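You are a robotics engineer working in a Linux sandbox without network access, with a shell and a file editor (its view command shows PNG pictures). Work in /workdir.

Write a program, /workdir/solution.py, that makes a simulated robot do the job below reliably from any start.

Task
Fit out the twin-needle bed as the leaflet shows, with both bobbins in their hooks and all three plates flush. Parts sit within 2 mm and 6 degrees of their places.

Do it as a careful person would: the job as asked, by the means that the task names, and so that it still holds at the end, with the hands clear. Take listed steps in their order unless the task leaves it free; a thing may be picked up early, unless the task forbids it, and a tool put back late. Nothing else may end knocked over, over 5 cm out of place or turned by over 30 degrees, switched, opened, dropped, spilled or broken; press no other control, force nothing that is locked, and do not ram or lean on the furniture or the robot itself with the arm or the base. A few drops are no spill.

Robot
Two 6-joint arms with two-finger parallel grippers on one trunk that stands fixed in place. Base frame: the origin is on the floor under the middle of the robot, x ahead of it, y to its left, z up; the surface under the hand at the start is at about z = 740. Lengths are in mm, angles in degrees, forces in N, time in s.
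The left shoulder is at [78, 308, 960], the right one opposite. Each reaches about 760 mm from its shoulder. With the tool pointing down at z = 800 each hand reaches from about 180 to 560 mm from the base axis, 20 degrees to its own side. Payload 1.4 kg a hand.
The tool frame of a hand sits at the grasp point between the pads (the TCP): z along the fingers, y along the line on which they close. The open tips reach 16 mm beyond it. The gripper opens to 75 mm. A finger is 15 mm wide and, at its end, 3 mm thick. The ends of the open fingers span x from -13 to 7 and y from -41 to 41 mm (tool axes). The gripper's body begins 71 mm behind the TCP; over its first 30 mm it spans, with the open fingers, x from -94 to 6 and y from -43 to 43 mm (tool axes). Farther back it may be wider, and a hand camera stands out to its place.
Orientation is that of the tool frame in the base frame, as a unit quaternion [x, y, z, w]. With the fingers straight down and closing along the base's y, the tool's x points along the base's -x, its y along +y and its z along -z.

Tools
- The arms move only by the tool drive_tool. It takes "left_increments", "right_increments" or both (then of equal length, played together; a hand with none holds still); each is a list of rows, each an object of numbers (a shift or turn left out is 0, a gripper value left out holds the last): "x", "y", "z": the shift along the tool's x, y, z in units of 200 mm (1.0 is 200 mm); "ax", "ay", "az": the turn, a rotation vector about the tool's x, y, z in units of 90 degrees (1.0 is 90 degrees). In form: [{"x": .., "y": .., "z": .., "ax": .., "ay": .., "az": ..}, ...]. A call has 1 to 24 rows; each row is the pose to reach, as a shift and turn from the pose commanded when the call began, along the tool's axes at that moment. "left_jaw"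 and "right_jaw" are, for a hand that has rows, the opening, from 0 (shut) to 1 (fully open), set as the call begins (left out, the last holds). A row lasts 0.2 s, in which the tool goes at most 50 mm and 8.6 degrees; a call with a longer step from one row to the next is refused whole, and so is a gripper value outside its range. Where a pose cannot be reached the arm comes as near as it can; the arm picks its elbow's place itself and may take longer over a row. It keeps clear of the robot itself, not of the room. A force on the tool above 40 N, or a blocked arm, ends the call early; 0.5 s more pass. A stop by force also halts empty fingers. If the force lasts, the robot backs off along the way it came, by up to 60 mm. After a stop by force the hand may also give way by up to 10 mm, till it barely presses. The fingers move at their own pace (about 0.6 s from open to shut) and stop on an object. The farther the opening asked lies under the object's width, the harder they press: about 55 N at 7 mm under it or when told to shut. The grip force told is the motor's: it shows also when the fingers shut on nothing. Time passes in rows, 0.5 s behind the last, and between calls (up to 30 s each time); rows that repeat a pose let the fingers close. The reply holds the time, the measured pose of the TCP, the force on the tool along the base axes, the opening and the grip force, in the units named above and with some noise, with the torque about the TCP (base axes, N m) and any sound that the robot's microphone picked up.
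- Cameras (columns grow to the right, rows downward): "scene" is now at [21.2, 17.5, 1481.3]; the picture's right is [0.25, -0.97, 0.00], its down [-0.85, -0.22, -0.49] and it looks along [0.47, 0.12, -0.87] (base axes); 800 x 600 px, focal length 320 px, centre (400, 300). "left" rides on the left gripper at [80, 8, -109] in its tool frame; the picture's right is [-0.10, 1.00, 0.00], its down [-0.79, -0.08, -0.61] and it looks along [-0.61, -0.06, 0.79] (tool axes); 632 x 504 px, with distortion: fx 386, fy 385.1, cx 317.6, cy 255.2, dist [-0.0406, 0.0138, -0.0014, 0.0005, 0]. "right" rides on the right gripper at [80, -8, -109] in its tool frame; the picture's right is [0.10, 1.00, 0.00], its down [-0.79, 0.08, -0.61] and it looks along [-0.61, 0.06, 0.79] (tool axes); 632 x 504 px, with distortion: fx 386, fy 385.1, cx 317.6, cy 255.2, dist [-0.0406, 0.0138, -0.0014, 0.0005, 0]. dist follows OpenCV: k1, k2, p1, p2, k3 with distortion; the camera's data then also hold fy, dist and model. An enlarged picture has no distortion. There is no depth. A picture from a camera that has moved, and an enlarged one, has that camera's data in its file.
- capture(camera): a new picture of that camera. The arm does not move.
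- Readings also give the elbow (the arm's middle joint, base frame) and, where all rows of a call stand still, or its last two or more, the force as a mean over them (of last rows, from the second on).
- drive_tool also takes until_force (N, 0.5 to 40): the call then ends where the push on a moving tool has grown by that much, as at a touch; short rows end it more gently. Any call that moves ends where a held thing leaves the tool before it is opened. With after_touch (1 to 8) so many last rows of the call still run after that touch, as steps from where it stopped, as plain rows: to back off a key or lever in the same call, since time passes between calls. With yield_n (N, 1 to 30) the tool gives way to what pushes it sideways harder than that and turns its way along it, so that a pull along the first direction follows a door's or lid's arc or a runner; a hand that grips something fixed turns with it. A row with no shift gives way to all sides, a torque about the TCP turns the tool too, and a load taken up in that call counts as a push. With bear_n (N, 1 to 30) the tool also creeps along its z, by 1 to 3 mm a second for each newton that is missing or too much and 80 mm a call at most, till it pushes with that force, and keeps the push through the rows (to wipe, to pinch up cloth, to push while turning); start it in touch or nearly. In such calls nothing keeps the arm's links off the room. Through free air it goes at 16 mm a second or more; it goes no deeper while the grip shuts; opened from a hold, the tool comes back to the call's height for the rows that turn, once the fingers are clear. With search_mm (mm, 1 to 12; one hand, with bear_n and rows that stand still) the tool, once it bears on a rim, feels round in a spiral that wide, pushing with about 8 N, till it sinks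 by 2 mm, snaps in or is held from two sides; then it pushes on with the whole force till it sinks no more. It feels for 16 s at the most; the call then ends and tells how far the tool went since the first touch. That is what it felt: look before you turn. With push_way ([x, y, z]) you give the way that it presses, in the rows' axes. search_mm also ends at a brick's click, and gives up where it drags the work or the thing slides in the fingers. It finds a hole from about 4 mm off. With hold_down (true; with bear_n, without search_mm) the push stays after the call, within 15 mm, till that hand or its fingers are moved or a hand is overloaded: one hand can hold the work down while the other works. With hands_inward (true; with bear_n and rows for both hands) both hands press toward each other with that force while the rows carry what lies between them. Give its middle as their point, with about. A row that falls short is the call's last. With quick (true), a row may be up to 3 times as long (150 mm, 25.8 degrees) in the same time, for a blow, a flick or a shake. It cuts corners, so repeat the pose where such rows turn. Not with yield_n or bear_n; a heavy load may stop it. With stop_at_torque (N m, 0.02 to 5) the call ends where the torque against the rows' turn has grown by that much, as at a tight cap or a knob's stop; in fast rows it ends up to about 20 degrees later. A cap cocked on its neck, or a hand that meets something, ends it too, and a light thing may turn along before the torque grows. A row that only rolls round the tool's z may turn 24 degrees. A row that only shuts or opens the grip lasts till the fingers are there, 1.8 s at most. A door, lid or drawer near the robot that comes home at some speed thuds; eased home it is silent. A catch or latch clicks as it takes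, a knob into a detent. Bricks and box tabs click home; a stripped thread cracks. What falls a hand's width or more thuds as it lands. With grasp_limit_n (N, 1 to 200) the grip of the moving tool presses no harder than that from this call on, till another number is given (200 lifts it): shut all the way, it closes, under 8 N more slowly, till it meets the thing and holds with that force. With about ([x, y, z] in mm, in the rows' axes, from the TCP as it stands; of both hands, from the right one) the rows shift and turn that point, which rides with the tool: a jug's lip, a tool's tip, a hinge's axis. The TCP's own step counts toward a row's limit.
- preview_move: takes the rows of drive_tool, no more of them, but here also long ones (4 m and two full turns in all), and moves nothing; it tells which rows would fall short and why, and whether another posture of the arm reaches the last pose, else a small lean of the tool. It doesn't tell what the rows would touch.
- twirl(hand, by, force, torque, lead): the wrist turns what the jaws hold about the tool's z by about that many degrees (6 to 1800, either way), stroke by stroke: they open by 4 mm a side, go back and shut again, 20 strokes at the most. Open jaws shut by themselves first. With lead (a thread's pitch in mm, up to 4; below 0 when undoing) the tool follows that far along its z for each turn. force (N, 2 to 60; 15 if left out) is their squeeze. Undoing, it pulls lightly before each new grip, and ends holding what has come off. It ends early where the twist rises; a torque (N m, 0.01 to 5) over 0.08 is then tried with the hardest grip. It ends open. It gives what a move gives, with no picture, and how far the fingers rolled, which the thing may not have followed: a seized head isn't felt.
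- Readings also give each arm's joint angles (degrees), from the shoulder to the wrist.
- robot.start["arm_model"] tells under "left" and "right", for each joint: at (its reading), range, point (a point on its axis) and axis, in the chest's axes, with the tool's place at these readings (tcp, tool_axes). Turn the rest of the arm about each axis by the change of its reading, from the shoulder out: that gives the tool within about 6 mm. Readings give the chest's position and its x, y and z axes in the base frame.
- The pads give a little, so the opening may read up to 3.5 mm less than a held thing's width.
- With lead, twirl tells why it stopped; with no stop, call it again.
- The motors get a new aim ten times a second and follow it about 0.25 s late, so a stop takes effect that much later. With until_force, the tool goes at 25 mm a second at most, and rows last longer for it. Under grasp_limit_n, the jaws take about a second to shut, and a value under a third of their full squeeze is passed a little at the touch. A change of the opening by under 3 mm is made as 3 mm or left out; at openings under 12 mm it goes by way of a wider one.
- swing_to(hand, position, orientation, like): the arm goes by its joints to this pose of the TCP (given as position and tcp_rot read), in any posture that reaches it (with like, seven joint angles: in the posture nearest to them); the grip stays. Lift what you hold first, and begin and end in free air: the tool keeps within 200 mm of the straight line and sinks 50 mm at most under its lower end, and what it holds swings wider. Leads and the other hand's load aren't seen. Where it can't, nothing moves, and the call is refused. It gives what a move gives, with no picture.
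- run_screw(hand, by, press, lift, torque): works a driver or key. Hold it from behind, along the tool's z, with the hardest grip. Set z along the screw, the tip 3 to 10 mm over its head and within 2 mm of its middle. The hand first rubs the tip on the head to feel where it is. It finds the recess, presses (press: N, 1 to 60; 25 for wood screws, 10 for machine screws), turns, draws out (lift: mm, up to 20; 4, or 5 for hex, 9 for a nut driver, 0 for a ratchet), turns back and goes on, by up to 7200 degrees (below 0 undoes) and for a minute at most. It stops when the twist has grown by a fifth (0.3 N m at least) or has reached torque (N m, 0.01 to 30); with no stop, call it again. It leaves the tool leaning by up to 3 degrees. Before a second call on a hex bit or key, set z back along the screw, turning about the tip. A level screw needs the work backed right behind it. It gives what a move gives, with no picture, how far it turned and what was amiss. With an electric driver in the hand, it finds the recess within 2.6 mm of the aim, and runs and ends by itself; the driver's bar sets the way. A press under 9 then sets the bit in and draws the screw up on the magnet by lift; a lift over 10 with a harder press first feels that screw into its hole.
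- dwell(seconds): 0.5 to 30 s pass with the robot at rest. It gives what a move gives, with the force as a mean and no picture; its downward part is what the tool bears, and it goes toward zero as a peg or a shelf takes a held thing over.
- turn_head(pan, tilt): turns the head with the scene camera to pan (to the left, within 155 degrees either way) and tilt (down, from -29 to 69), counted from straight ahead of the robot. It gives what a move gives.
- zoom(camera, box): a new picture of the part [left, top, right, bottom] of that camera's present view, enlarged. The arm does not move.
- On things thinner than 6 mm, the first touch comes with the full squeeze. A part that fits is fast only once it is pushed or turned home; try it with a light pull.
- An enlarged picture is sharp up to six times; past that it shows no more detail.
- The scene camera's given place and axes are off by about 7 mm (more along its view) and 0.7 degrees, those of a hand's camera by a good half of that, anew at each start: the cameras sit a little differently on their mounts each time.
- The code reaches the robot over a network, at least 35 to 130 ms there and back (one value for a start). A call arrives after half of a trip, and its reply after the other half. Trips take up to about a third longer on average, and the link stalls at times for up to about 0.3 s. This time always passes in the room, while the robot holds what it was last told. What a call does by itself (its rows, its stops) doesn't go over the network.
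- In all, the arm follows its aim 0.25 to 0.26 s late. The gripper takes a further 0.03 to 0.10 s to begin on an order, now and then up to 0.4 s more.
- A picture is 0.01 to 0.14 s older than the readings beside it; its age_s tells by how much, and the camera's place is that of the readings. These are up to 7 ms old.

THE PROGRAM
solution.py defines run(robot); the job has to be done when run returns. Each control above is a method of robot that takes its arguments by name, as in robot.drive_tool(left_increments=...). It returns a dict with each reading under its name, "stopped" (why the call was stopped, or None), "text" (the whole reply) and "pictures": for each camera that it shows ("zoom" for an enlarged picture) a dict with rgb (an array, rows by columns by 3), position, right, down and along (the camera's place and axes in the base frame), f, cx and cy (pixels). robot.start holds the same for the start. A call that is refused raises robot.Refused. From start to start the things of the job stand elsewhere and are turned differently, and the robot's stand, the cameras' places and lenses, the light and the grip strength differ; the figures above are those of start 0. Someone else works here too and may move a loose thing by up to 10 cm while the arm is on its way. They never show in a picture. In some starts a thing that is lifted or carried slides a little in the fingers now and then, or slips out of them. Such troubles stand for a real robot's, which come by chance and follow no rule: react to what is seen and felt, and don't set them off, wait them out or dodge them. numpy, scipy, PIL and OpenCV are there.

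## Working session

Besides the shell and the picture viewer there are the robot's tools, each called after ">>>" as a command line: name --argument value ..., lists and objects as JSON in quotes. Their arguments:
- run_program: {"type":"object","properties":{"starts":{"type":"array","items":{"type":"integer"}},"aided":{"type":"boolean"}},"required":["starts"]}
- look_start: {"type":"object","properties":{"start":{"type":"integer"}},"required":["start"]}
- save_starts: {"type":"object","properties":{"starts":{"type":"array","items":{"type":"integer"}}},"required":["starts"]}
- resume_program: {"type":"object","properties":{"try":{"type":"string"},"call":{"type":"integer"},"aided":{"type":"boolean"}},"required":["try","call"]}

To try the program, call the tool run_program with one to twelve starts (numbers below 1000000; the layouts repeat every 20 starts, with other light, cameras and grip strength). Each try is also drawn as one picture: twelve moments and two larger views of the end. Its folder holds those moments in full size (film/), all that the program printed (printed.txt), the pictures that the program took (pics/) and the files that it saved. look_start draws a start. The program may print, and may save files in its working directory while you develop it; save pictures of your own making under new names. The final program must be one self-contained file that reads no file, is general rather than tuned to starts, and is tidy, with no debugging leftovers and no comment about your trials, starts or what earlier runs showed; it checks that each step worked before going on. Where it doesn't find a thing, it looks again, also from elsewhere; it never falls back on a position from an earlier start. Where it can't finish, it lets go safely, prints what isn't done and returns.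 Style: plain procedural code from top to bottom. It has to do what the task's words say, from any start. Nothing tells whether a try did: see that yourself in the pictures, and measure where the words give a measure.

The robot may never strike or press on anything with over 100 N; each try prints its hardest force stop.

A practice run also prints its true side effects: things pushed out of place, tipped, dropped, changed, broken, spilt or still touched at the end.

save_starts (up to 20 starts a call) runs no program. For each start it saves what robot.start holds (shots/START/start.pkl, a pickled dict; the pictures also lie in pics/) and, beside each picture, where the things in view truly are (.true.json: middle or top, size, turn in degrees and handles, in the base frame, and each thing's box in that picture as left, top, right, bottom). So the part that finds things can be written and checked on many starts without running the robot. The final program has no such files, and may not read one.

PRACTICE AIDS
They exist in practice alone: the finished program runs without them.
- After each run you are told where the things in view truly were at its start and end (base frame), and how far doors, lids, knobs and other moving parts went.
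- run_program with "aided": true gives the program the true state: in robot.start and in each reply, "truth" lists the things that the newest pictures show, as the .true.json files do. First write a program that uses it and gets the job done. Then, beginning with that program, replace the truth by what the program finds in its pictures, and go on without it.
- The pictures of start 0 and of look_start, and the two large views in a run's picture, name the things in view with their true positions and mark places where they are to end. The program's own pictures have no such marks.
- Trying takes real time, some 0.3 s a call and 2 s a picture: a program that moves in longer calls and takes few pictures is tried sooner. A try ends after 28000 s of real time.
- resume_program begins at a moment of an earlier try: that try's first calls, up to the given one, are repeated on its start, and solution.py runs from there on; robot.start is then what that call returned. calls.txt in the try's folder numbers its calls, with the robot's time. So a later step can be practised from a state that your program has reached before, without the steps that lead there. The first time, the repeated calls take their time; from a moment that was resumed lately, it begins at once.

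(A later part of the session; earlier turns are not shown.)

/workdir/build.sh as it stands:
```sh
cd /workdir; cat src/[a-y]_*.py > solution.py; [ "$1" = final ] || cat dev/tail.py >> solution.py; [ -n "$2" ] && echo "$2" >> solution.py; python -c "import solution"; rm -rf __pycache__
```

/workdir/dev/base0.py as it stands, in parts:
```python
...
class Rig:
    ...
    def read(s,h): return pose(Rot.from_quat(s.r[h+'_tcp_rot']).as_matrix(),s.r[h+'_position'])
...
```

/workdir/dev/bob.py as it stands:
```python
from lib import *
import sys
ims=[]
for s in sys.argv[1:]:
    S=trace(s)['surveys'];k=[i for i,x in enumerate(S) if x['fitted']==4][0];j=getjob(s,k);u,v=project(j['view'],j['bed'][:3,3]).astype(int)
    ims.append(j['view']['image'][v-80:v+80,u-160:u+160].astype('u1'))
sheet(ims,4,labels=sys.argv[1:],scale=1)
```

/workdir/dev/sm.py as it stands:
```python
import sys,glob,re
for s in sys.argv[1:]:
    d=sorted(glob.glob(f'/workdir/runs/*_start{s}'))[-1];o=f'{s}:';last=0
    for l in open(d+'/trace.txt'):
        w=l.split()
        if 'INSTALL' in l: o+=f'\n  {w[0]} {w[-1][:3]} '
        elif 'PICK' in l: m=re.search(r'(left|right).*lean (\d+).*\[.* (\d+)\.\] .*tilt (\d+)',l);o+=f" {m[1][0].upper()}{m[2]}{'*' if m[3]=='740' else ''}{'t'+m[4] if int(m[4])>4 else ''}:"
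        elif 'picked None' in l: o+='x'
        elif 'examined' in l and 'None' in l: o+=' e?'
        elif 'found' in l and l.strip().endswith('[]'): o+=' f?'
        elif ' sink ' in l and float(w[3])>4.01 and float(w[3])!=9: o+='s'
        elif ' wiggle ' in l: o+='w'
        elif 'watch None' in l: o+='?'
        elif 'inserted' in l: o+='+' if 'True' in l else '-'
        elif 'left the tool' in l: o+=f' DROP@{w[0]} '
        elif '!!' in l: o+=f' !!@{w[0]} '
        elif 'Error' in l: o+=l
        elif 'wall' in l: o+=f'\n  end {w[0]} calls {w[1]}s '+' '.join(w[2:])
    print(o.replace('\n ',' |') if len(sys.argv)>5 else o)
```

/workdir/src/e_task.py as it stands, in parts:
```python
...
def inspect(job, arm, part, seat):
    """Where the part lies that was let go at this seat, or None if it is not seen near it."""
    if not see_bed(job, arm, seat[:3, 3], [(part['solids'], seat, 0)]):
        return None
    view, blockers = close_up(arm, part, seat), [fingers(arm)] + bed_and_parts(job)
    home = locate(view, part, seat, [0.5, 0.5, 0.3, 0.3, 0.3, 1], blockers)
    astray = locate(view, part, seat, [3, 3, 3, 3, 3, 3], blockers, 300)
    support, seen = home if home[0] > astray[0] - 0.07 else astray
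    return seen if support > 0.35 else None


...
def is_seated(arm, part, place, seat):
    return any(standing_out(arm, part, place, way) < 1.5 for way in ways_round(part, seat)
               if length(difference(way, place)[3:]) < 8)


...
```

View /workdir/tmp/a.png

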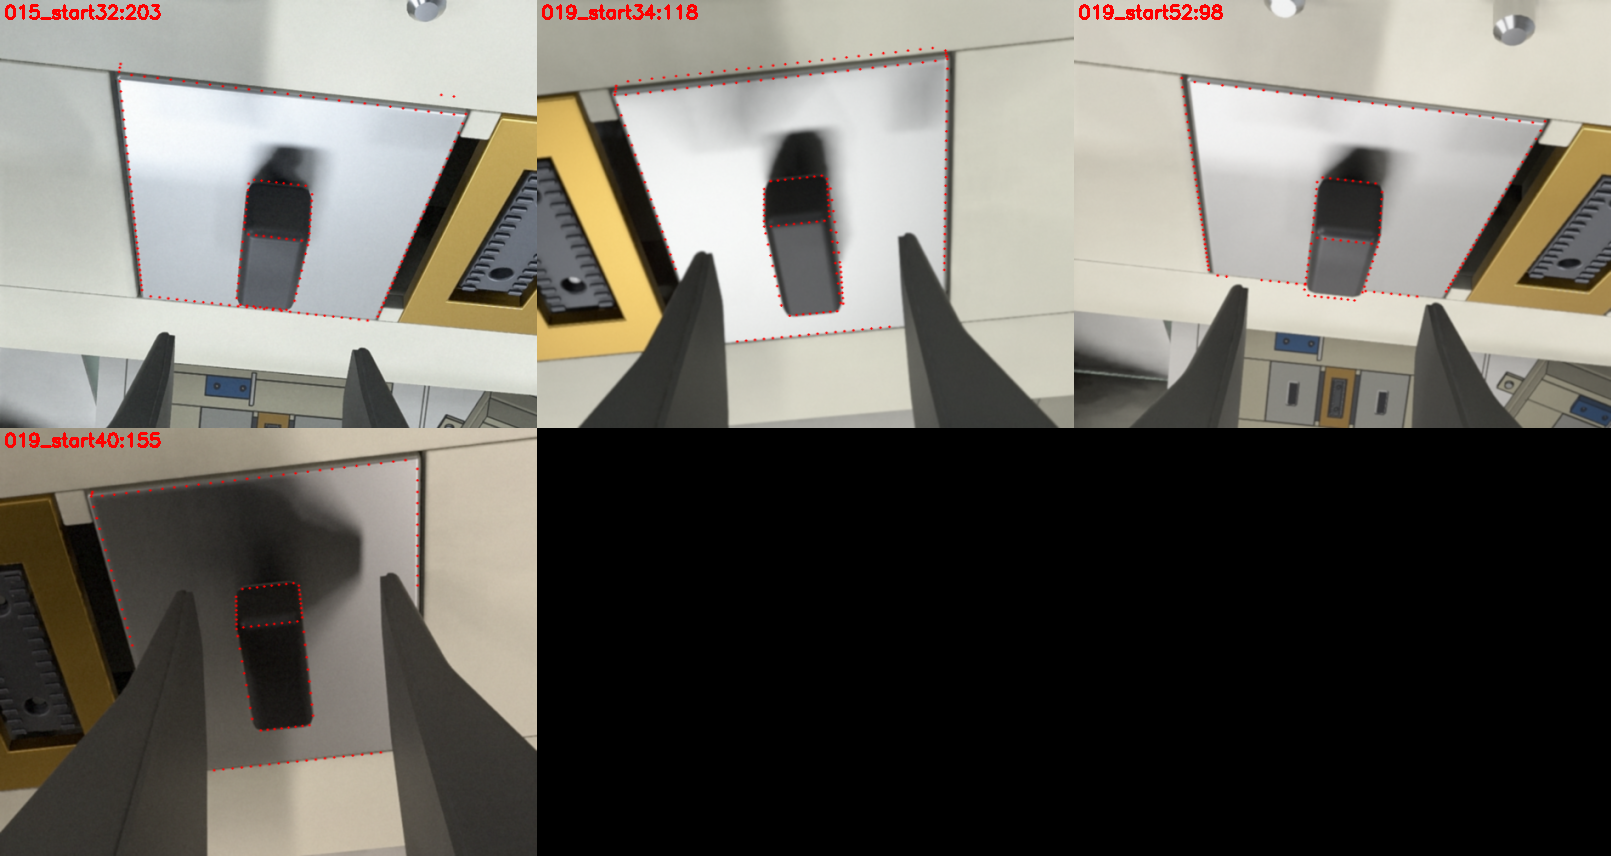

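```bash
cd /workdir && python - <<'EOF'
p='src/e_task.py';s=open(p).read()
s=s.replace("[0.5, 0.5, 0.3, 0.3, 0.3, 1], blockers)","[0.8, 0.8, 0.3, 0.3, 0.3, 1], blockers)")
s=s.replace("astray[0] - 0.07 else","astray[0] - 0.09 else")
s=s.replace("place, way) < 1.5 for way","place, way) < 1.8 for way")
open(p,'w').write(s)
EOF
cat src/a_geom.py src/d_arm.py; sed -n 295,330p src/e_task.py
```

```text
"""Fits out the twin-needle bed: two bobbins, feed dog, throat plate, two covers, edge guide.

The head camera finds the bed and the parts.  The arms' readings are too coarse for the fits, so
each grasp and each seating is steered by the hand's own camera, in whose pictures edge models of
the fingers, the part and the bed are fitted.  Lengths are in mm and angles in degrees; a pose is
a 4 x 4 matrix.
"""
import cv2
import numpy as np
from scipy.ndimage import gaussian_filter1d
from scipy.spatial.transform import Rotation

X, Y, Z = np.eye(3)
TABLE, BED_TOP = 740.0, 800.0
TOOTH = 2.89  # pitch of the feed dog's teeth
GRAIN = 1.5  # steepest slope in a picture (levels per pixel) that is ever taken for noise
NEAR = 2.5  # pixels per mm from which fine edges show


# ---------------------------------------------------------------- poses

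def turn(rotvec):
    return cv2.Rodrigues(np.radians(np.asarray(rotvec, float)))[0]


def turn_of(matrix):
    return Rotation.from_matrix(matrix[:3, :3]).as_rotvec(degrees=True)


def pose(rotation, position):
    result = np.eye(4)
    result[:3, :3], result[:3, 3] = rotation, position
    return result


def level(position, yaw=0.0):
    return pose(turn(yaw * Z), position)


def inverse(frame):
    return pose(frame[:3, :3].T, -frame[:3, :3].T @ frame[:3, 3])


def apply(frame, points):
    return np.asarray(points, float) @ frame[:3, :3].T + frame[:3, 3]


def shifted(frame, by):
    return pose(frame[:3, :3], frame[:3, 3] + by)


def yaw_of(frame):
    return np.degrees(np.arctan2(frame[1, 0], frame[0, 0]))


def tilt_of(frame):
    return np.degrees(np.arccos(np.clip(frame[2, 2], -1, 1)))


def wrap(angle, period=360.0):
    return (angle + period / 2) % period - period / 2


def length(vectors):
    return np.linalg.norm(vectors, axis=-1)


def unit(vectors):
    return vectors / (length(vectors)[..., None] + 1e-12)


# ---------------------------------------------------------------- shapes
# An edge is a table of samples: point, normal of face one, normal of face two, rounding, look.
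# The look tells how face one compares with what lies beyond the edge; a fine edge is a lighter one
# that shows only from near.  A solid is a table of planes (normal, offset) that bound a convex body.

ANY, LIGHTER, DARKER, SEAM, FINE = 0, 1, -1, 2, 3


def straight(start, end, one, two, look=ANY, rounding=0.0, count=None):
    start, end = np.array(start, float), np.array(end, float)
    count = count or max(2, int(1.6 * length(end - start) ** 0.7))
    points = start + np.outer((np.arange(count) + 1) / (count + 1), end - start)
    return np.hstack([points - rounding * (one + two), np.tile([*one, *two, rounding, look], (count, 1))])


def circle(centre, radius, one=Z, look=ANY, hole=False, rounding=0.0, count=24):
    angles = np.arange(count) * 2 * np.pi / count
    out = np.stack([np.cos(angles), np.sin(angles), 0 * angles], 1)
    two = -out if hole else out
    return np.hstack([centre + radius * out - rounding * (one + two), np.tile(one, (count, 1)), two,
                      np.tile([rounding, look], (count, 1))])


def box_edges(low, high, rounding, look=ANY, underside=True, count=None):
    corners, edges = np.array([low, high], float), []
    for along, first, second in ((0, 2, 1), (1, 2, 0), (2, 0, 1)):
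        for i in (0, 1) if underside or along == 2 else (1,):
            for j in (0, 1):
                ends = corners.copy()
                ends[:, first], ends[:, second] = corners[i, first], corners[j, second]
                one, two = (2 * i - 1) * np.eye(3)[first], (2 * j - 1) * np.eye(3)[second]
                edges.append(straight(*ends, one, two, look, rounding, count))
    return np.vstack(edges)


def box(corner, opposite):
    low, high = np.minimum(corner, opposite), np.maximum(corner, opposite)
    return np.vstack([np.column_stack([np.eye(3), high]), np.column_stack([-np.eye(3), -low])])


def cylinder(x, y, radius, bottom, top):
    out = circle(0, 1, count=20)[:, :3]
    return np.vstack([np.column_stack([out, 0.99 * radius + out @ [x, y, 0]]), [*Z, top], [*-Z, -bottom]])


def screened(points, eye, solids, margin):
    """Which points have one of the solids, grown by the margin, between them and the eye."""
    result = np.zeros(len(points), bool)
    for planes in solids:
        slope = (eye - points) @ planes[:, :3].T + 1e-9
        cross = (planes[:, 3] + margin - points @ planes[:, :3].T) / slope
        result |= np.where(slope < 0, cross, 0).max(1).clip(0) < np.where(slope > 0, cross, 1).min(1)
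    return result


def clearance(points, solids):
    """How far each point lies outside the nearest solid."""
    return np.min([(points @ planes[:, :3].T - planes[:, 3]).max(1) for planes in solids], 0)


def outline(edges, eye):
    """Where the rounded edges appear from the eye, and which of them face it."""
    one, two = edges[:, 3:6], edges[:, 6:9]
    sight = unit(eye - edges[:, :3])
    a, b = (one * sight).sum(1, keepdims=True), (two * sight).sum(1, keepdims=True)
    bulge = unit(np.where((a > 0) & (b > 0), one + two, abs(b) * one + abs(a) * two))
    return edges[:, :3] + edges[:, 9:10] * bulge, np.maximum(a, b)[:, 0] > 0.03


# ---------------------------------------------------------------- arms
# Friction holds each joint until its command lies a degree or two beyond it, so moves are worked
# out joint by joint with that much added, and at rest the command is put back on the joint.

SIDES = {'left': 1, 'right': -1}
UPPER_ARM, FOREARM, WRIST, HAND = 264.0, 252.2, 74.0, np.array([44, 0, 166.3])
CRANK = 13.76
LOWEST, HIGHEST = np.array([-100, -60, 8, -60, -87, -117]), np.array([100, 100, 150, 101, 87, 117])
FRICTION = np.array([0.52, 2.15, 1.05, 1.35, 1.08, 0.82])
RESTING = np.array([0, -0.27, -0.25, -0.05, 0, 0])
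PULSE_GAIN = np.array([0.65, 1.1, 1.0, 0.9, 0.7, 0.72])
PULSE_SCATTER = np.array([0.15, 0.1, 0.18, 0.13, 0.08, 0.1])
STIFFNESS = np.radians([80, 80, 80, 10, 10, 10])
BACKLASH = 0.19
FIRM_GRIP, LIGHT_GRIP = 40, 8


def attitude(heading, lean):
    """The tool pointing down and leaning toward the heading, with its camera underneath."""
    return turn(heading * Z) @ turn(-lean * Y) @ np.diag([-1, 1, -1])


def shoulder(hand):
    return np.array([60, 300 * SIDES[hand], 960.0])


def joints_for(hand, frame):
    along = frame[:3, 2]
    wrist = apply(frame, -HAND) - shoulder(hand)
    out = unit(wrist * [1, 1, 0])
    across = np.cross(Z, out)
    link = unit(along - across * (along @ across))
    far, high = (wrist - WRIST * link) @ out - 20, (wrist - WRIST * link)[2]
    stretch = (far ** 2 + high ** 2 - UPPER_ARM ** 2 - FOREARM ** 2) / (2 * UPPER_ARM * FOREARM)
    elbow = np.arccos(np.clip(stretch, -1, 1))
    lift = np.arctan2(far, high) - np.arctan2(FOREARM * np.sin(elbow), UPPER_ARM + FOREARM * np.cos(elbow))
    pitch = (np.arctan2(link @ out, link[2]) % (2 * np.pi)) - lift - elbow
    zero = np.cross(across, link)
    roll = np.arctan2(np.cross(zero, frame[:3, 0]) @ along, zero @ frame[:3, 0])
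    return np.degrees([np.arctan2(out[1], out[0]), lift, elbow, pitch, np.arcsin(along @ across), roll])


def tool_at(hand, joints):
    frame = level(shoulder(hand))
    links = 20 * X, UPPER_ARM * Z, FOREARM * Z, WRIST * Z, 0 * Z, HAND
    for angle, axis, link in zip(joints, (Z, Y, Y, Y, -X, Z), links):
        rotation = turn(angle * axis)
        frame = frame @ pose(rotation, rotation @ link)
    return frame


def difference(goal, frame):
    return np.concatenate([goal[:3, 3] - frame[:3, 3], turn_of(goal[:3, :3] @ frame[:3, :3].T)])


def between(start, goal, shift, swing):
    """Poses from start to goal, at most this far and this much turned from one another."""
    gap = difference(goal, start)
    count = int(max(length(gap[:3]) / shift, length(gap[3:]) / swing)) + 1
    return [pose(turn(share * gap[3:]) @ start[:3, :3], start[:3, 3] + share * gap[:3])
            for share in np.arange(1, count + 1) / count]


def new_arm(robot, hand):
    arm = {'robot': robot, 'hand': hand, 'friction': np.array([FRICTION, FRICTION]), 'parked': False,
           'joints': np.zeros(6), 'error': pose(turn(2.5 * Y), 0), 'lens': view_of(robot.start['pictures'][hand])}
    note(arm, robot.start)
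    arm['mount'] = inverse(arm['read']) @ arm['lens']['pose']
    arm['tool_in_camera'] = inverse(arm['backlash'] @ arm['lens']['pose']) @ arm['read']
    return arm


def bearing(hand, frame):
    out = frame[:3, 3] - shoulder(hand)
    return np.degrees(np.arctan2(out[1], out[0]))


def note(arm, reply):
    """Takes the readings; the arm follows its first motor only once the backlash is taken up."""
    hand, side = arm['hand'], SIDES[arm['hand']]
    angles = np.delete(reply[hand + '_joint angles'], 2)
    joints = angles * [0, 1, 1, 1, side, -side] + [0, 0, -CRANK, CRANK, -90 * side, 0]
    read = pose(Rotation.from_quat(reply[hand + '_tcp_rot']).as_matrix(), reply[hand + '_position'])
    motor = bearing(hand, read) - bearing(hand, tool_at(hand, joints))
    joints[0] = np.clip(arm['joints'][0], motor - BACKLASH, motor + BACKLASH)
    backlash = level(shoulder(hand), joints[0] - motor) @ level(-shoulder(hand))
    arm.update(joints=joints, width=reply[hand + '_width'], backlash=backlash, read=backlash @ read)


def error_at(arm, frame):
    """The turn and shift from the tool's read pose to its true one; the turn swings with the arm."""
    swing = turn(bearing(arm['hand'], frame) * Z)
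    return swing @ arm['error'][:3, :3] @ swing.T, arm['error'][:3, 3], swing


def tool(arm):
    rotation, shift, _ = error_at(arm, arm['read'])
    return pose(rotation @ arm['read'][:3, :3], arm['read'][:3, 3] + shift)


def as_read(arm, frame):
    rotation, shift, _ = error_at(arm, frame)
    return pose(rotation.T @ frame[:3, :3], frame[:3, 3] - shift)


def anchor(arm, seen, known):
    """Corrects the arm's readings so that a thing seen by its camera comes to lie where it is known to be."""
    true, swing = known @ inverse(seen) @ tool(arm), error_at(arm, arm['read'])[2]
    gap = difference(true, arm['read'])
    arm['error'] = pose(turn(swing.T @ gap[3:]), gap[:3])


def take_aim(arm):
    """Puts the arm's command on the pose where it stands, since all rows count from that command."""
    arm['aim'] = arm['read']
    orientation = Rotation.from_matrix(arm['aim'][:3, :3]).as_quat().tolist()
    try:
        note(arm, arm['robot'].swing_to(hand=arm['hand'], position=arm['aim'][:3, 3].tolist(), orientation=orientation))
    except arm['robot'].Refused:
        pass


def play(arm, commands, opening=None, **options):
    """Commands these joint angles row by row; tells whether all rows ran."""
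    hand, aims = arm['hand'], [arm['aim']]
    for joints in commands:
        aims += between(aims[-1], tool_at(hand, np.clip(joints + RESTING, LOWEST, HIGHEST)), 49, 8.4)
    if opening is not None:
        options[hand + '_jaw'] = float(min(1, opening / 75))
    for first in range(1, len(aims), 24):
        steps = [inverse(arm['aim']) @ aim for aim in aims[first:first + 24]]
        rows = [dict(zip(('x', 'y', 'z', 'ax', 'ay', 'az'), np.append(step[:3, 3] / 200, turn_of(step) / 90).tolist()))
                for step in steps]
        try:
            reply = arm['robot'].drive_tool(**{hand + '_increments': rows}, **options)
        except arm['robot'].Refused:
            return False
        note(arm, reply)
        arm['aim'] = aims[first + len(rows) - 1]
        if reply['stopped']:
            take_aim(arm)
            return False
    return True


def travel(arm, goals, pace=25, opening=None):
    """Moves the tool in straight lines through the goals, by so many mm a row, rolling within the wrist's range."""
    hand, path = arm['hand'], [arm['read']]
    for goal in goals:
        start, end = path[-1], as_read(arm, goal)
        first, last = joints_for(hand, start), joints_for(hand, end)
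        if abs(last[5] - first[5]) > 90:
            halfway = pose(tool_at(hand, (first + last) / 2)[:3, :3], (start + end)[:3, 3] / 2)
            path += between(start, halfway, pace, pace / 4)
        path += between(path[-1], end, pace, pace / 4)
    joints = np.array([joints_for(hand, frame) for frame in path])
    commands = joints[1:] + 0.9 * FRICTION * np.clip(np.diff(joints, axis=0) / (0.002 * pace), -1, 1)
    arm['parked'] = False
    return play(arm, [*commands, commands[-1], commands[-1], commands[-1], joints[-1]], opening)


def set_jaws(arm, opening, **options):
    return play(arm, [arm['joints']] * 7, opening, **options)


def levers(arm, held):
    """How a frame that rides with the tool shifts and turns for one degree of each joint."""
    frames = [tool_at(arm['hand'], arm['joints'] + step) @ held for step in (np.zeros(6), *np.eye(6))]
    return np.column_stack([difference(frame, frames[0]) for frame in frames[1:]])


def pulse(arm, step):
    """Moves some joints by a little, and learns their friction from how far they went."""
    before, way = arm['joints'], ((step > 0).astype(int), np.arange(6))
    push = before + np.sign(step) * arm['friction'][way] + step / PULSE_GAIN
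    if not play(arm, [before, push, push, before + step]):
        return False
    short = np.sign(step) * (before + step - arm['joints'])
    arm['friction'][way] += 0.5 * np.clip(short, -0.4, 0.4) / (1 + 2 * step ** 2)
    arm['friction'] = np.clip(arm['friction'], 0.6 * FRICTION, 1.5 * FRICTION)
    return True


def weighting(arm, held, tolerance):
    """Turns a miss into tolerances; a miss in height is counted along the shoulder's arc."""
    arc, shear = levers(arm, held)[:3, 1], np.eye(6)
    shear[:2, 2] = -arc[:2] / arc[2]
    return shear / np.array(tolerance, float)[:, None]


def miss(arm, held, goal, tolerance):
    return abs(weighting(arm, held, tolerance) @ difference(goal, tool(arm) @ held)).max()


def settle(arm, held, goal, tolerance):
    """Brings a frame that rides with the tool to the goal, its turn first, stirring as few joints as will do."""
    for _ in range(8):
        weights, gap = weighting(arm, held, tolerance), difference(goal, tool(arm) @ held)
        if abs(weights @ gap).max() < 0.8:
            break
        if abs(weights @ gap)[3:5].max() > 1.1:
            weights[:3] /= 3.5
        gap, slopes, choices = weights @ gap, weights @ levers(arm, held), []
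        for code in range(64):
            used = slopes * (code >> np.arange(6) & 1)
            power = (used ** 2).sum(0)
            step = np.linalg.solve(used.T @ used + np.diag(0.002 * power + 1e-6), used.T @ gap)
            scatter = power @ (0.5 * PULSE_SCATTER ** 2 + 0.002 * step ** 2)
            choices.append((((gap - used @ step) ** 2).sum() + scatter + 0.15 * bool(code), code, step))
        step = min(choices)[2]
        if not step.any() or not pulse(arm, step / max(1, abs(step).max() / 2.5)):
            break


def sink(arm, held, depth):
    """Lowers the tool by the shoulder alone, so that friction keeps the other joints in line."""
    rate = -levers(arm, held)[2, 1]
    friction = np.sign(depth) * arm['friction'][int(depth > 0), 1]
    pushes = friction + np.linspace(0, depth / rate, int(abs(depth) / 1.5) + 2)
    return play(arm, [arm['joints'] + push * np.eye(6)[1] for push in (*pushes, pushes[-1], depth / rate)])


def wiggle(arm, held, force):
    """Bears on the held part with this force (N) and rocks the joints free of their friction."""
    push = np.degrees(levers(arm, held)[:3].T) @ force / 1000 / STIFFNESS
    rocking = np.sign(np.sin(np.outer(np.arange(18) + 0.5, np.pi / np.array([3, 9, 3, 2, 3, 2.5]))))
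    rocking[:, 1] = 1
    commands = [arm['joints'] + push * min(1, (k + 1) / 4) + FRICTION * way for k, way in enumerate(rocking)]
    return play(arm, commands) and play(arm, [arm['joints']])


def park(arm):
    if not arm['parked']:
        side, here = SIDES[arm['hand']], tool(arm)
        aside = pose(attitude(20 * side, 14), [310, 430 * side, 960])
        travel(arm, [shifted(here, max(0, BED_TOP + 80 - here[2, 3]) * Z), aside], 32)
        take_aim(arm)
        arm.update(parked=True, friction=(arm['friction'] + FRICTION) / 2)


def plan_set_down(job, part, source, seat):
    """The best way to set the part down on the table, for the other hand or to bring it upright."""
    onward = [plan_carry(job, part, level(job['spot'], yaw), seat)['cost'] for yaw in range(0, part['period'], 15)]
    plan = {'cost': np.inf}
    for arm in job['arms']:
        ends = [pose(attitude(heading, lean), job['spot'] + 18 * Z)
                for heading in range(-135, 136, 15) for lean in (-30, -10, 14, 22, 30, 38)]
        ends = [(effort, end) for end in ends for effort in [strain(job, arm, end, 50)] if effort < np.inf]
        for width, grip in part['grips'] + part['spare_grips']:
            for lean in range(-178, 180, 8):
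                held = grasp_in(grip, lean)
                first, start = easiest(job, arm, part, source, held, width)
                for effort, end in ends if first < np.inf else []:
                    lying = end @ held
                    quarters, rest = round(tilt_of(lying) / 90), abs(wrap(tilt_of(lying), 90))
                    if rest > 27 or (quarters == 1 and abs(lying[2, 1]) < 0.8):
                        continue
                    later = (400 * quarters + 60 * lying[0, 2] if quarters
                             else onward[round(yaw_of(lying) / 15) % len(onward)])
                    cost = first + effort / 2 + rest + later + 15
                    if cost < plan['cost']:
                        plan = dict(cost=cost, arm=arm, width=width, held=held, source=start, direct=False,
                                    target=pose(lying[:3, :3], job['spot']))
    return plan


def plan_move(job, part, places, seat):
    plan = min((plan_carry(job, part, place, seat) for place in places), key=lambda plan: plan['cost'])
    others = [plan_set_down(job, part, place, seat) for place in places if plan['cost'] > 60]
    return min([plan] + others, key=lambda plan: plan['cost'])


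# ---------------------------------------------------------------- handling
```

```bash
cd /workdir && sh build.sh dev "CAP = 1200" && grep -n "0.09\|< 1.8" solution.py
```

```text
1238:    support, seen = home if home[0] > astray[0] - 0.09 else astray
1257:    return any(standing_out(arm, part, place, way) < 1.8 for way in ways_round(part, seat)
```

>>> run_program --starts '[66,67,68,69,70,73,62,72]'

```text
start 66: the program ran to its end; ended at 534 s after 384 calls; force stops 0; side effects: none; picture: runs/023_start66/film.png
truly, at the start (base frame, mm): topstitch bobbin middle [435.0, -122.0, 762.0], turned -69.0 degrees; hook cover middle [389.0, 310.0, 765.0], turned 5.0 degrees; topstitch bobbin middle [491.0, -100.0, 762.0], turned -69.0 degrees; hook cover middle [488.0, 319.0, 765.0], turned 5.0 degrees; twin feed dog middle [379.0, -144.0, 762.0], turned 21.0 degrees; brass throat plate middle [299.0, 303.0, 759.0], turned 5.0 degrees; edge guide middle [318.0, -167.0, 758.0], turned -69.0 degrees; bobbin board middle [402.0, -135.0, 750.0], turned -69.0 degrees; plate board middle [399.0, 311.0, 748.0], turned -85.0 degrees
truly, at the end (base frame, mm): topstitch bobbin middle [550.0, 162.0, 787.0], turned -11.0 degrees; hook cover middle [550.0, 161.0, 804.0], turned 90.0 degrees; hook cover middle [550.0, 59.0, 804.0], turned 90.0 degrees; twin feed dog middle [550.0, 110.0, 794.0], turned 91.0 degrees; brass throat plate middle [550.0, 110.0, 798.0], turned 90.0 degrees; edge guide middle [491.0, 61.0, 809.0], turned -90.0 degrees; plate board middle [399.0, 311.0, 748.0], turned -85.0 degrees; tension disc middle [550.0, -515.0, 759.0], turned -90.0 degrees; bobbin board middle [401.0, -134.0, 750.0], turned -68.0 degrees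; tension disc middle [610.0, -515.0, 759.0], turned -90.0 degrees; disc board middle [610.0, -575.0, 750.0], turned -90.0 degrees; felt washer middle [670.0, -515.0, 759.0], turned -90.0 degrees
truly, parts that move: blue kit box lid flap turns from 90 (shut) to 0 (open) degrees: 0 at the start, 0 to 0 on the way, 0 at the end
The bed is fitted out.

start 67: the program ran to its end; ended at 658 s after 433 calls; force stops 0; side effects: none; picture: runs/023_start67/film.png
truly, at the start (base frame, mm): topstitch bobbin middle [529.0, -139.0, 762.0], turned -90.0 degrees; hook cover middle [389.0, 402.0, 765.0], turned 5.0 degrees; topstitch bobbin middle [589.0, -139.0, 762.0], turned -90.0 degrees; hook cover middle [488.0, 411.0, 765.0], turned 5.0 degrees; twin feed dog middle [469.0, -139.0, 762.0], turned 0.0 degrees; brass throat plate middle [299.0, 393.0, 759.0], turned 5.0 degrees; edge guide middle [404.0, -138.0, 758.0], turned -90.0 degrees; plate board middle [399.0, 402.0, 748.0], turned -85.0 degrees; bobbin board middle [494.0, -139.0, 750.0], turned -90.0 degrees
truly, at the end (base frame, mm): hook cover middle [550.0, 109.0, 804.0], turned -90.0 degrees; hook cover middle [550.0, 211.0, 804.0], turned -90.0 degrees; twin feed dog middle [550.0, 161.0, 794.0], turned 90.0 degrees; brass throat plate middle [550.0, 160.0, 798.0], turned -90.0 degrees; edge guide middle [491.0, 111.0, 809.0], turned -90.0 degrees; plate board middle [399.0, 402.0, 748.0], turned -85.0 degrees; tension disc middle [550.0, -465.0, 759.0], turned -90.0 degrees; tension disc middle [610.0, -465.0, 759.0], turned -90.0 degrees; disc board middle [610.0, -525.0, 750.0], turned -90.0 degrees; bobbin board middle [494.0, -139.0, 750.0], turned -90.0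 degrees; felt washer middle [670.0, -465.0, 759.0], turned -90.0 degrees
truly, parts that move: blue kit box lid flap turns from 90 (shut) to 0 (open) degrees: 0 at the start, 0 to 0 on the way, 0 at the end
The bed is fitted out.

start 68: the program ran to its end; ended at 481 s after 339 calls; force stops 0; side effects: none; picture: runs/023_start68/film.png
truly, at the start (base frame, mm): topstitch bobbin middle [427.0, -164.0, 762.0], turned -118.0 degrees; hook cover middle [385.0, 325.0, 765.0], turned -2.0 degrees; topstitch bobbin middle [480.0, -193.0, 762.0], turned -118.0 degrees; hook cover middle [485.0, 321.0, 765.0], turned -2.0 degrees; twin feed dog middle [374.0, -136.0, 762.0], turned -28.0 degrees; brass throat plate middle [295.0, 328.0, 759.0], turned -2.0 degrees; edge guide middle [317.0, -105.0, 758.0], turned -118.0 degrees; bobbin board middle [396.0, -148.0, 750.0], turned -118.0 degrees; plate board middle [395.0, 325.0, 748.0], turned -92.0 degrees; tension disc middle [550.0, -515.0, 759.0], turned -90.0 degrees
truly, at the end (base frame, mm): topstitch bobbin middle [550.0, 162.0, 787.0], turned -73.0 degrees; hook cover middle [550.0, 160.0, 804.0], turned -90.0 degrees; topstitch bobbin middle [550.0, 58.0, 787.0], turned -89.0 degrees; hook cover middle [550.0, 59.0, 804.0], turned -90.0 degrees; twin feed dog middle [550.0, 110.0, 794.0], turned 90.0 degrees; brass throat plate middle [550.0, 110.0, 798.0], turned -90.0 degrees; edge guide middle [491.0, 60.0, 809.0], turned -90.0 degrees; plate board middle [395.0, 325.0, 748.0], turned -92.0 degrees; tension disc middle [550.0, -515.0, 759.0], turned -90.0 degrees; bobbin board middle [396.0, -148.0, 750.0], turned -118.0 degrees; tension disc middle [610.0, -515.0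, 759.0], turned -90.0 degrees; disc board middle [610.0, -575.0, 750.0], turned -90.0 degrees; felt washer middle [670.0, -515.0, 759.0], turned -90.0 degrees
truly, parts that move: blue kit box lid flap turns from 90 (shut) to 0 (open) degrees: 0 at the start, 0 to 0 on the way, 0 at the end
The bed is fitted out.

start 69: the program ran to its end; ended at 516 s after 347 calls; force stops 0; side effects: none; picture: runs/023_start69/film.png
truly, at the start (base frame, mm): topstitch bobbin middle [449.0, -144.0, 762.0], turned -84.0 degrees; hook cover middle [448.0, 338.0, 765.0], turned 15.0 degrees; topstitch bobbin middle [508.0, -139.0, 762.0], turned -84.0 degrees; hook cover middle [545.0, 363.0, 765.0], turned 15.0 degrees; twin feed dog middle [389.0, -150.0, 762.0], turned 6.0 degrees; brass throat plate middle [361.0, 315.0, 759.0], turned 15.0 degrees; edge guide middle [324.0, -156.0, 758.0], turned -84.0 degrees; bobbin board middle [414.0, -148.0, 750.0], turned -84.0 degrees; plate board middle [458.0, 340.0, 748.0], turned -75.0 degrees
truly, at the end (base frame, mm): hook cover middle [550.0, 59.0, 804.0], turned -90.0 degrees; hook cover middle [550.0, 161.0, 804.0], turned 90.0 degrees; twin feed dog middle [550.0, 110.0, 794.0], turned 90.0 degrees; brass throat plate middle [550.0, 110.0, 798.0], turned 90.0 degrees; edge guide middle [491.0, 61.0, 809.0], turned -90.0 degrees; plate board middle [458.0, 340.0, 748.0], turned -75.0 degrees; tension disc middle [550.0, -515.0, 759.0], turned -90.0 degrees; bobbin board middle [414.0, -148.0, 750.0], turned -84.0 degrees; tension disc middle [610.0, -515.0, 759.0], turned -90.0 degrees; disc board middle [610.0, -575.0, 750.0], turned -90.0 degrees; felt washer middle [670.0, -515.0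, 759.0], turned -90.0 degrees
truly, parts that move: blue kit box lid flap turns from 90 (shut) to 0 (open) degrees: 0 at the start, 0 to 0 on the way, 0 at the end
The bed is fitted out.

start 70: the program ran to its end; ended at 754 s after 506 calls; force stops 0; side effects: none; picture: runs/023_start70/film.png
truly, at the start (base frame, mm): topstitch bobbin middle [556.0, -237.0, 762.0], turned -111.0 degrees; hook cover middle [411.0, 286.0, 765.0], turned -3.0 degrees; topstitch bobbin middle [611.0, -258.0, 762.0], turned -111.0 degrees; hook cover middle [511.0, 281.0, 765.0], turned -3.0 degrees; twin feed dog middle [500.0, -215.0, 762.0], turned -21.0 degrees; brass throat plate middle [322.0, 290.0, 759.0], turned -3.0 degrees; edge guide middle [439.0, -191.0, 758.0], turned -111.0 degrees; plate board middle [421.0, 285.0, 748.0], turned -93.0 degrees; bobbin board middle [523.0, -224.0, 750.0], turned -111.0 degrees
truly, at the end (base frame, mm): hook cover middle [600.0, 10.0, 804.0], turned 90.0 degrees; hook cover middle [600.0, 110.0, 804.0], turned 90.0 degrees; twin feed dog middle [600.0, 60.0, 794.0], turned 90.0 degrees; brass throat plate middle [600.0, 60.0, 798.0], turned 90.0 degrees; edge guide middle [541.0, 10.0, 809.0], turned -90.0 degrees; plate board middle [421.0, 285.0, 748.0], turned -93.0 degrees; bobbin board middle [523.0, -224.0, 750.0], turned -111.0 degrees; tension disc middle [600.0, -565.0, 759.0], turned -90.0 degrees; tension disc middle [660.0, -565.0, 759.0], turned -90.0 degrees
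truly, parts that move: blue kit box lid flap turns from 90 (shut) to 0 (open) degrees: 0 at the start, 0 to 0 on the way, 0 at the end
The bed is fitted out.

start 73: the program ran to its end; ended at 694 s after 465 calls; force stops 0; side effects: none; picture: runs/023_start73/film.png
truly, at the start (base frame, mm): topstitch bobbin middle [546.0, -160.0, 762.0], turned -119.0 degrees; hook cover middle [445.0, 319.0, 765.0], turned -3.0 degrees; topstitch bobbin middle [599.0, -189.0, 762.0], turned -119.0 degrees; hook cover middle [545.0, 313.0, 765.0], turned -3.0 degrees; twin feed dog middle [494.0, -131.0, 762.0], turned -29.0 degrees; brass throat plate middle [355.0, 324.0, 759.0], turned -3.0 degrees; edge guide middle [438.0, -98.0, 758.0], turned -119.0 degrees; plate board middle [455.0, 318.0, 748.0], turned -93.0 degrees; bobbin board middle [516.0, -143.0, 750.0], turned -119.0 degrees
truly, at the end (base frame, mm): hook cover middle [550.0, 59.0, 804.0], turned 90.0 degrees; hook cover middle [550.0, 161.0, 804.0], turned -90.0 degrees; twin feed dog middle [550.0, 110.0, 794.0], turned 90.0 degrees; brass throat plate middle [550.0, 110.0, 798.0], turned -90.0 degrees; edge guide middle [491.0, 61.0, 809.0], turned -90.0 degrees; plate board middle [455.0, 318.0, 748.0], turned -93.0 degrees; tension disc middle [550.0, -515.0, 759.0], turned -90.0 degrees; tension disc middle [610.0, -515.0, 759.0], turned -90.0 degrees; disc board middle [610.0, -575.0, 750.0], turned -90.0 degrees; felt washer middle [670.0, -515.0, 759.0], turned -90.0 degrees; bobbin board middle [516.0, -143.0, 750.0], turned -119.0 degrees
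truly, parts that move: blue kit box lid flap turns from 90 (shut) to 0 (open) degrees: 0 at the start, 0 to 0 on the way, 0 at the end
The bed is fitted out.

start 62: the program ran to its end; ended at 690 s after 446 calls; force stops 0; side effects: none; picture: runs/023_start62/film.png
truly, at the start (base frame, mm): topstitch bobbin middle [460.0, -176.0, 762.0], turned -109.0 degrees; hook cover middle [427.0, 312.0, 765.0], turned -6.0 degrees; topstitch bobbin middle [516.0, -196.0, 762.0], turned -109.0 degrees; hook cover middle [526.0, 301.0, 765.0], turned -6.0 degrees; twin feed dog middle [403.0, -157.0, 762.0], turned -19.0 degrees; brass throat plate middle [337.0, 322.0, 759.0], turned -6.0 degrees; edge guide middle [342.0, -135.0, 758.0], turned -109.0 degrees; bobbin board middle [427.0, -165.0, 750.0], turned -109.0 degrees; plate board middle [436.0, 311.0, 748.0], turned -96.0 degrees
truly, at the end (base frame, mm): topstitch bobbin middle [600.0, 8.0, 787.0], turned -78.0 degrees; hook cover middle [600.0, 9.0, 804.0], turned -90.0 degrees; topstitch bobbin middle [600.0, 112.0, 787.0], turned -31.0 degrees; hook cover middle [600.0, 110.0, 804.0], turned -90.0 degrees; twin feed dog middle [600.0, 60.0, 794.0], turned 90.0 degrees; brass throat plate middle [600.0, 60.0, 798.0], turned -90.0 degrees; edge guide middle [541.0, 11.0, 809.0], turned -90.0 degrees; plate board middle [436.0, 311.0, 748.0], turned -96.0 degrees; bobbin board middle [427.0, -165.0, 750.0], turned -109.0 degrees; tension disc middle [600.0, -565.0, 759.0], turned -90.0 degrees; tension disc middle [660.0, -565.0, 759.0], turned -90.0 degrees
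truly, parts that move: blue kit box lid flap turns from 90 (shut) to 0 (open) degrees: 0 at the start, 0 to 0 on the way, 0 at the end
The bed is fitted out.

start 72: the program ran to its end; ended at 814 s after 516 calls; force stops 0; side effects: none; picture: runs/023_start72/film.png
truly, at the start (base frame, mm): topstitch bobbin middle [570.0, -271.0, 762.0], turned -76.0 degrees; hook cover middle [482.0, 223.0, 765.0], turned 2.0 degrees; topstitch bobbin middle [629.0, -257.0, 762.0], turned -76.0 degrees; hook cover middle [581.0, 227.0, 765.0], turned 2.0 degrees; twin feed dog middle [512.0, -286.0, 762.0], turned 14.0 degrees; brass throat plate middle [392.0, 220.0, 759.0], turned 2.0 degrees; edge guide middle [449.0, -301.0, 758.0], turned -76.0 degrees; bobbin board middle [536.0, -280.0, 750.0], turned -76.0 degrees; plate board middle [492.0, 223.0, 748.0], turned -88.0 degrees
truly, at the end (base frame, mm): hook cover middle [600.0, -40.0, 804.0], turned -90.0 degrees; hook cover middle [600.0, 60.0, 804.0], turned -90.0 degrees; twin feed dog middle [600.0, 10.0, 794.0], turned 91.0 degrees; brass throat plate middle [600.0, 10.0, 798.0], turned 90.0 degrees; edge guide middle [541.0, -39.0, 809.0], turned -90.0 degrees; bobbin board middle [536.0, -280.0, 750.0], turned -76.0 degrees; plate board middle [492.0, 223.0, 748.0], turned -88.0 degrees; tension disc middle [600.0, -615.0, 759.0], turned -90.0 degrees
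truly, parts that move: blue kit box lid flap turns from 90 (shut) to 0 (open) degrees: 0 at the start, 0 to 0 on the way, 0 at the end
The bed is fitted out.
```

```bash
cd /workdir && python dev/sm.py 66 67 68 69 70 73 62 72; cd dev && python bob.py 66 67 68 69 70 73 62 72
```

```text
66: | 23 bob  L30:s+ | 72 bob  L34:s+ | 117 dog  L26:swws+ | 185 pla  L22:sw+ | 230 cov  L26:sw+ | 286 cov  L18:sw+ | 327 gui  L22:s+ | end 384 calls 534s wall 1076 cpu 66
67: | 23 bob  R14*: e? L18:s+ | 103 bob  R30*: L22:s+ | 173 dog  R14*: L18:s+ | 236 pla  L18:sw+ | 290 cov  L22:sw+ | 339 cov  L18:sw+ | 384 gui  L30:s+ | end 433 calls 658s wall 1265 cpu 88
68: | 23 bob  L34:s+ | 71 bob  R34:s+ | 115 dog  L34:s+ | 157 pla  L22:sw+ | 195 cov  L30:sw+ | 245 cov  L18:sw+ | 293 gui  L18:s+ | end 339 calls 481s wall 997 cpu 66
69: | 23 bob  L34:s+ | 72 bob  R34:s+ | 109 dog  L30:s+ | 161 pla  L22:sw+ | 204 cov  L26:sww+ | 250 cov  L18:sw+ | 294 gui  L22:s+ | end 347 calls 514s wall 1056 cpu 65
70: | 23 bob  R22*: L34:s+ | 87 bob  R38:sw+ | 154 dog  R14*: L38:sw+ | 250 pla  L34:sw+ | 317 cov  L42: DROP@339 - R42:sw+ | 400 cov  L34:sw+ | 457 gui  R34:s+ | end 506 calls 753s wall 1422 cpu 98
73: | 23 bob  R22*: L22:s+ | 85 bob  R30*: L30:s+ | 149 dog  R14*: L26:s+ | 229 pla  L22:sw+ | 284 cov  L30:sw+ | 349 cov  L22:sw+ | 408 gui  L30:s+ | end 465 calls 693s wall 1330 cpu 74
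62: | 23 bob  R14*: L30:s+ | 103 bob  R14*: L38:s+ | 165 dog  R14*: L34:s+ | 244 pla  L34:w+ | 295 cov  L38:sw+ | 341 cov  L30:sw+ | 396 gui  L30:s+ | end 446 calls 689s wall 1300 cpu 75
72: | 24 bob  R14*: L34:s+ | 98 bob  R34:s+ | 144 dog  R42:s+ | 194 pla  L38: DROP@217 - L38:sw+ | 286 cov  L14*: R34:sw+ | 373 cov  L22*: L34:sw+ | 450 gui  R26:s+ | end 516 calls 813s wall 1513 cpu 95
```

View /workdir/tmp/a.png

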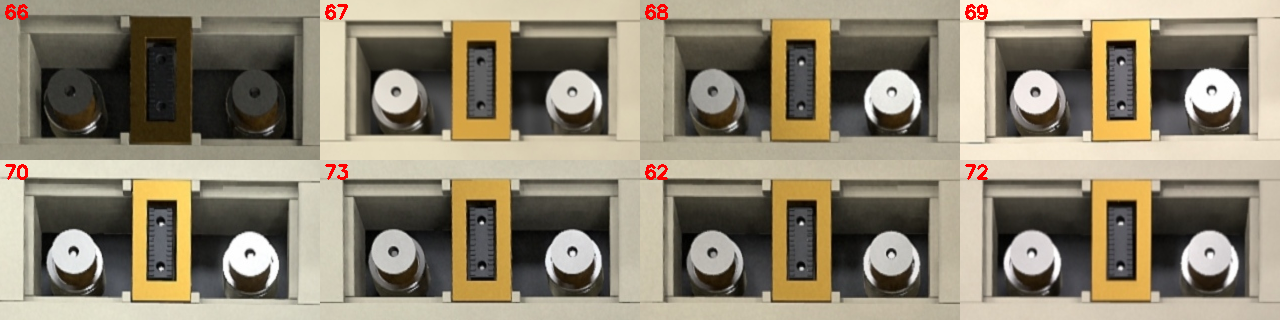

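View /workdir/runs/023_start72/film.png

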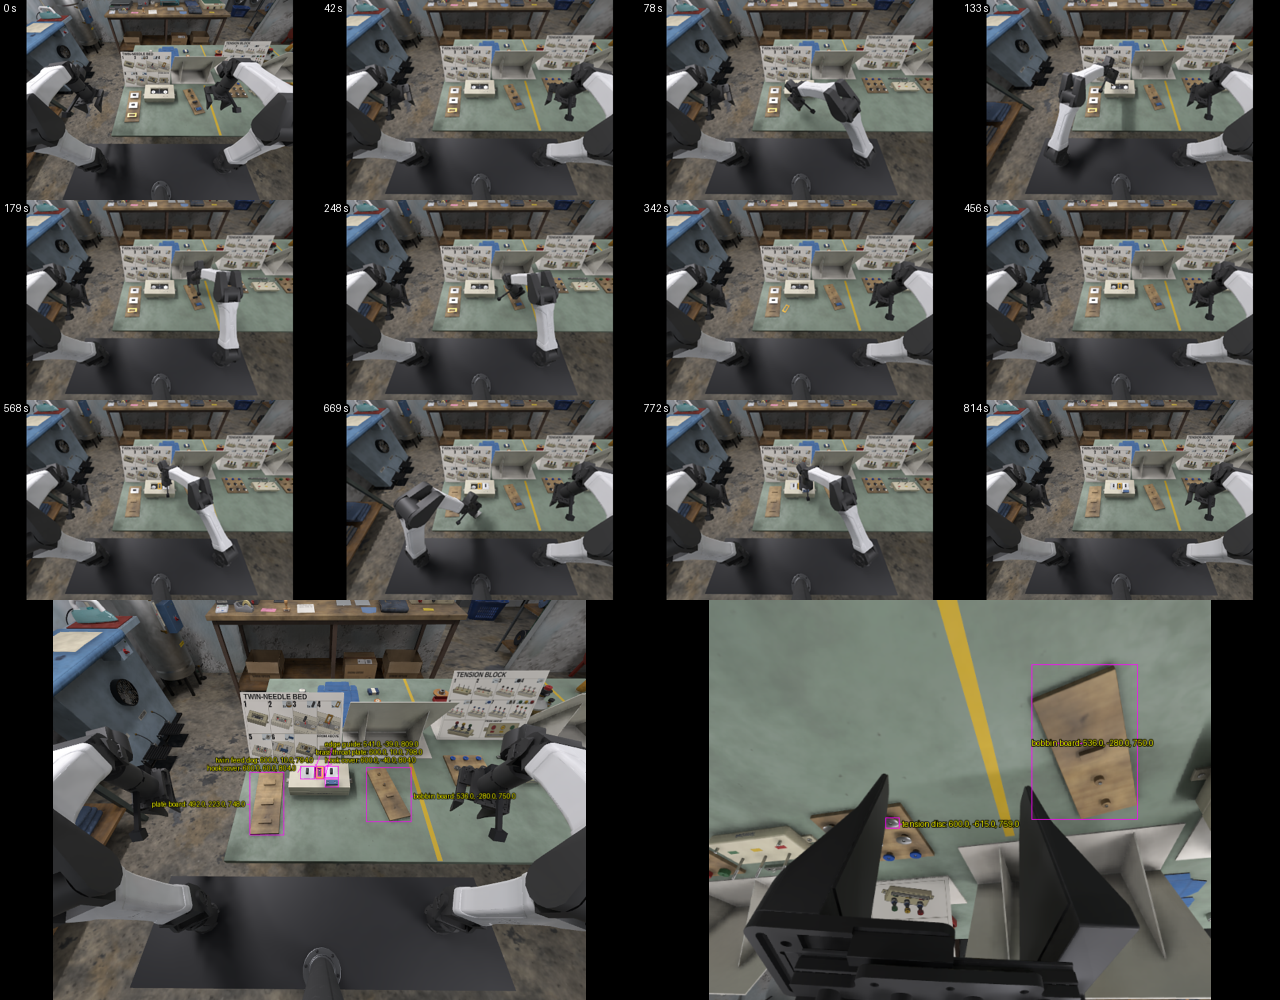

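```bash
cd /workdir && sh build.sh final && wc -l solution.py && grep -n -i "open(\|pickle\|print\|truth\|debug\|trial\|start [0-9]\|TODO\|imwrite" solution.py; awk 'length>120' solution.py | wc -l; python - <<'EOF'
import ast,re
s=open('solution.py').read();t=ast.parse(s)
names=[n.name for n in t.body if isinstance(n,ast.FunctionDef)]
for n in t.body:
    if isinstance(n,ast.Assign):
        for x in ast.walk(n.targets[0]):
            if isinstance(x,ast.Name): names.append(x.id)
print('unused',[n for n in names if len(re.findall(r'\b'+n+r'\b',s))<2])
for f in t.body:
    if isinstance(f,ast.FunctionDef):
        used={x.id for x in ast.walk(f) if isinstance(x,ast.Name) and isinstance(x.ctx,ast.Load)}
        st={x.id for x in ast.walk(f) if isinstance(x,ast.Name) and isinstance(x.ctx,ast.Store)}|{a.arg for a in f.args.args}
        u=st-used-{'_'}
        if u: print(f.name,u)
EOF
grep -n "underside=\|box_edges(" solution.py; sed -n 1,12p runs/023_start72/calls.txt; sed -n 214,222p runs/023_start72/calls.txt; ls runs/023_start72 runs/023_start72/pics | head -50
```

```text
1325 solution.py
1321:        print('The bed could not be made out.')
1325:    print('Not fitted: ' + ', '.join(missing) if missing else 'The bed is fitted out.')
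0
unused ['run']
95:def box_edges(low, high, rounding, look=ANY, underside=True, count=None):
195:    return shape([box_edges(*body, count=14)] + holes + teeth, [block(*body)])
199:    edges, solids = [box_edges([-34.6, -16.8, 0], [34.6, 16.8, 4], 0.3)], []
211:    return shape([box_edges(*sheet), box_edges(*handle, count=8)], [block(*sheet), block(*handle)])
218:    return shape([box_edges(*body), box_edges(*fence)] + holes, [block(*body), block(*fence)])
1 0.9 s swing_to
2 1.7 s swing_to
3 2.9 s turn_head
4 5.6 s drive_tool
5 6.5 s swing_to
6 9.1 s drive_tool
7 10.0 s swing_to
8 10.2 s capture
9 10.3 s zoom
10 10.5 s zoom
11 10.7 s zoom
12 10.9 s zoom
214 330.0 s drive_tool
215 330.2 s zoom
216 332.6 s drive_tool
217 337.1 s drive_tool
218 338.0 s swing_to
219 342.5 s drive_tool
220 343.3 s swing_to
221 343.5 s capture
222 343.7 s zoom
runs/023_start72:
calls.txt
film
film.png
pics
printed.txt
solution.py
survey0.jpg
survey1.jpg
survey2.jpg
survey3.jpg
survey4.jpg
survey5.jpg
survey6.jpg
survey7.jpg
survey8.jpg
survey9.jpg
trace.pkl
trace.txt

runs/023_start72/pics:
000_left.json
000_left.png
000_right.json
000_right.png
000_scene.json
000_scene.png
009_scene.json
009_scene.png
010_zoom.json
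010_zoom.png
011_zoom.json
011_zoom.png
012_zoom.json
012_zoom.png
013_zoom.json
013_zoom.png
014_zoom.json
014_zoom.png
015_zoom.json
015_zoom.png
019_zoom.json
019_zoom.png
020_zoom.json
020_zoom.png
027_zoom.json
027_zoom.png
028_zoom.json
028_zoom.png
032_scene.json
```

```bash
cd /workdir/dev && cat u.py | head -30; cat bob.py; ls ../shots | head -30; ls ../shots/0 ../shots/0/pics
```

```text
import numpy as np, cv2, json, pickle
np.set_printoptions(precision=2,suppress=True,linewidth=180)
def load(path):
    d=json.load(open(path+'.json')); d={k:(np.array(v) if isinstance(v,list) else v) for k,v in d.items()}
    d['rgb']=cv2.imread(path+'.png')[:,:,::-1].copy(); return d
def ray(p,u,v):
    return p['along']+p['right']*(u-p['cx'])/p['f']+p['down']*(v-p['cy'])/p.get('fy',p['f'])
def onz(p,u,v,z):
    r=ray(p,u,v); return p['position']+r*(z-p['position'][2])/r[2]
def sheet(ims,n,out='../tmp/a.png',scale=1,labels=None):
    T=[]
    h=max(i.shape[0] for i in ims);w=max(i.shape[1] for i in ims)
    for k,i in enumerate(ims):
        t=np.zeros((h,w,3),'u1'); t[:i.shape[0],:i.shape[1]]=i[:,:,::-1]
        t=cv2.resize(t,None,fx=scale,fy=scale,interpolation=cv2.INTER_AREA if scale<1 else cv2.INTER_CUBIC)
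        if labels is not None: cv2.putText(t,str(labels[k]),(4,18),0,0.6,(0,0,255),2)
        T.append(t)
    while len(T)%n: T.append(T[0]*0)
    cv2.imwrite(out,np.vstack([np.hstack(T[i:i+n]) for i in range(0,len(T),n)]))
def survey(s): return pickle.load(open(f'/workdir/runs/00{7+s//10}_start{s}/log.pkl','rb'))
from lib import *
import sys
ims=[]
for s in sys.argv[1:]:
    S=trace(s)['surveys'];k=[i for i,x in enumerate(S) if x['fitted']==4][0];j=getjob(s,k);u,v=project(j['view'],j['bed'][:3,3]).astype(int)
    ims.append(j['view']['image'][v-80:v+80,u-160:u+160].astype('u1'))
sheet(ims,4,labels=sys.argv[1:],scale=1)
0
1
10
11
12
13
14
15
16
17
18
19
2
3
4
5
6
7
8
9
../shots/0:
pics
start.pkl

../shots/0/pics:
000_left.json
000_left.png
000_left.true.json
000_right.json
000_right.png
000_right.true.json
000_scene.json
000_scene.png
000_scene.true.json
```

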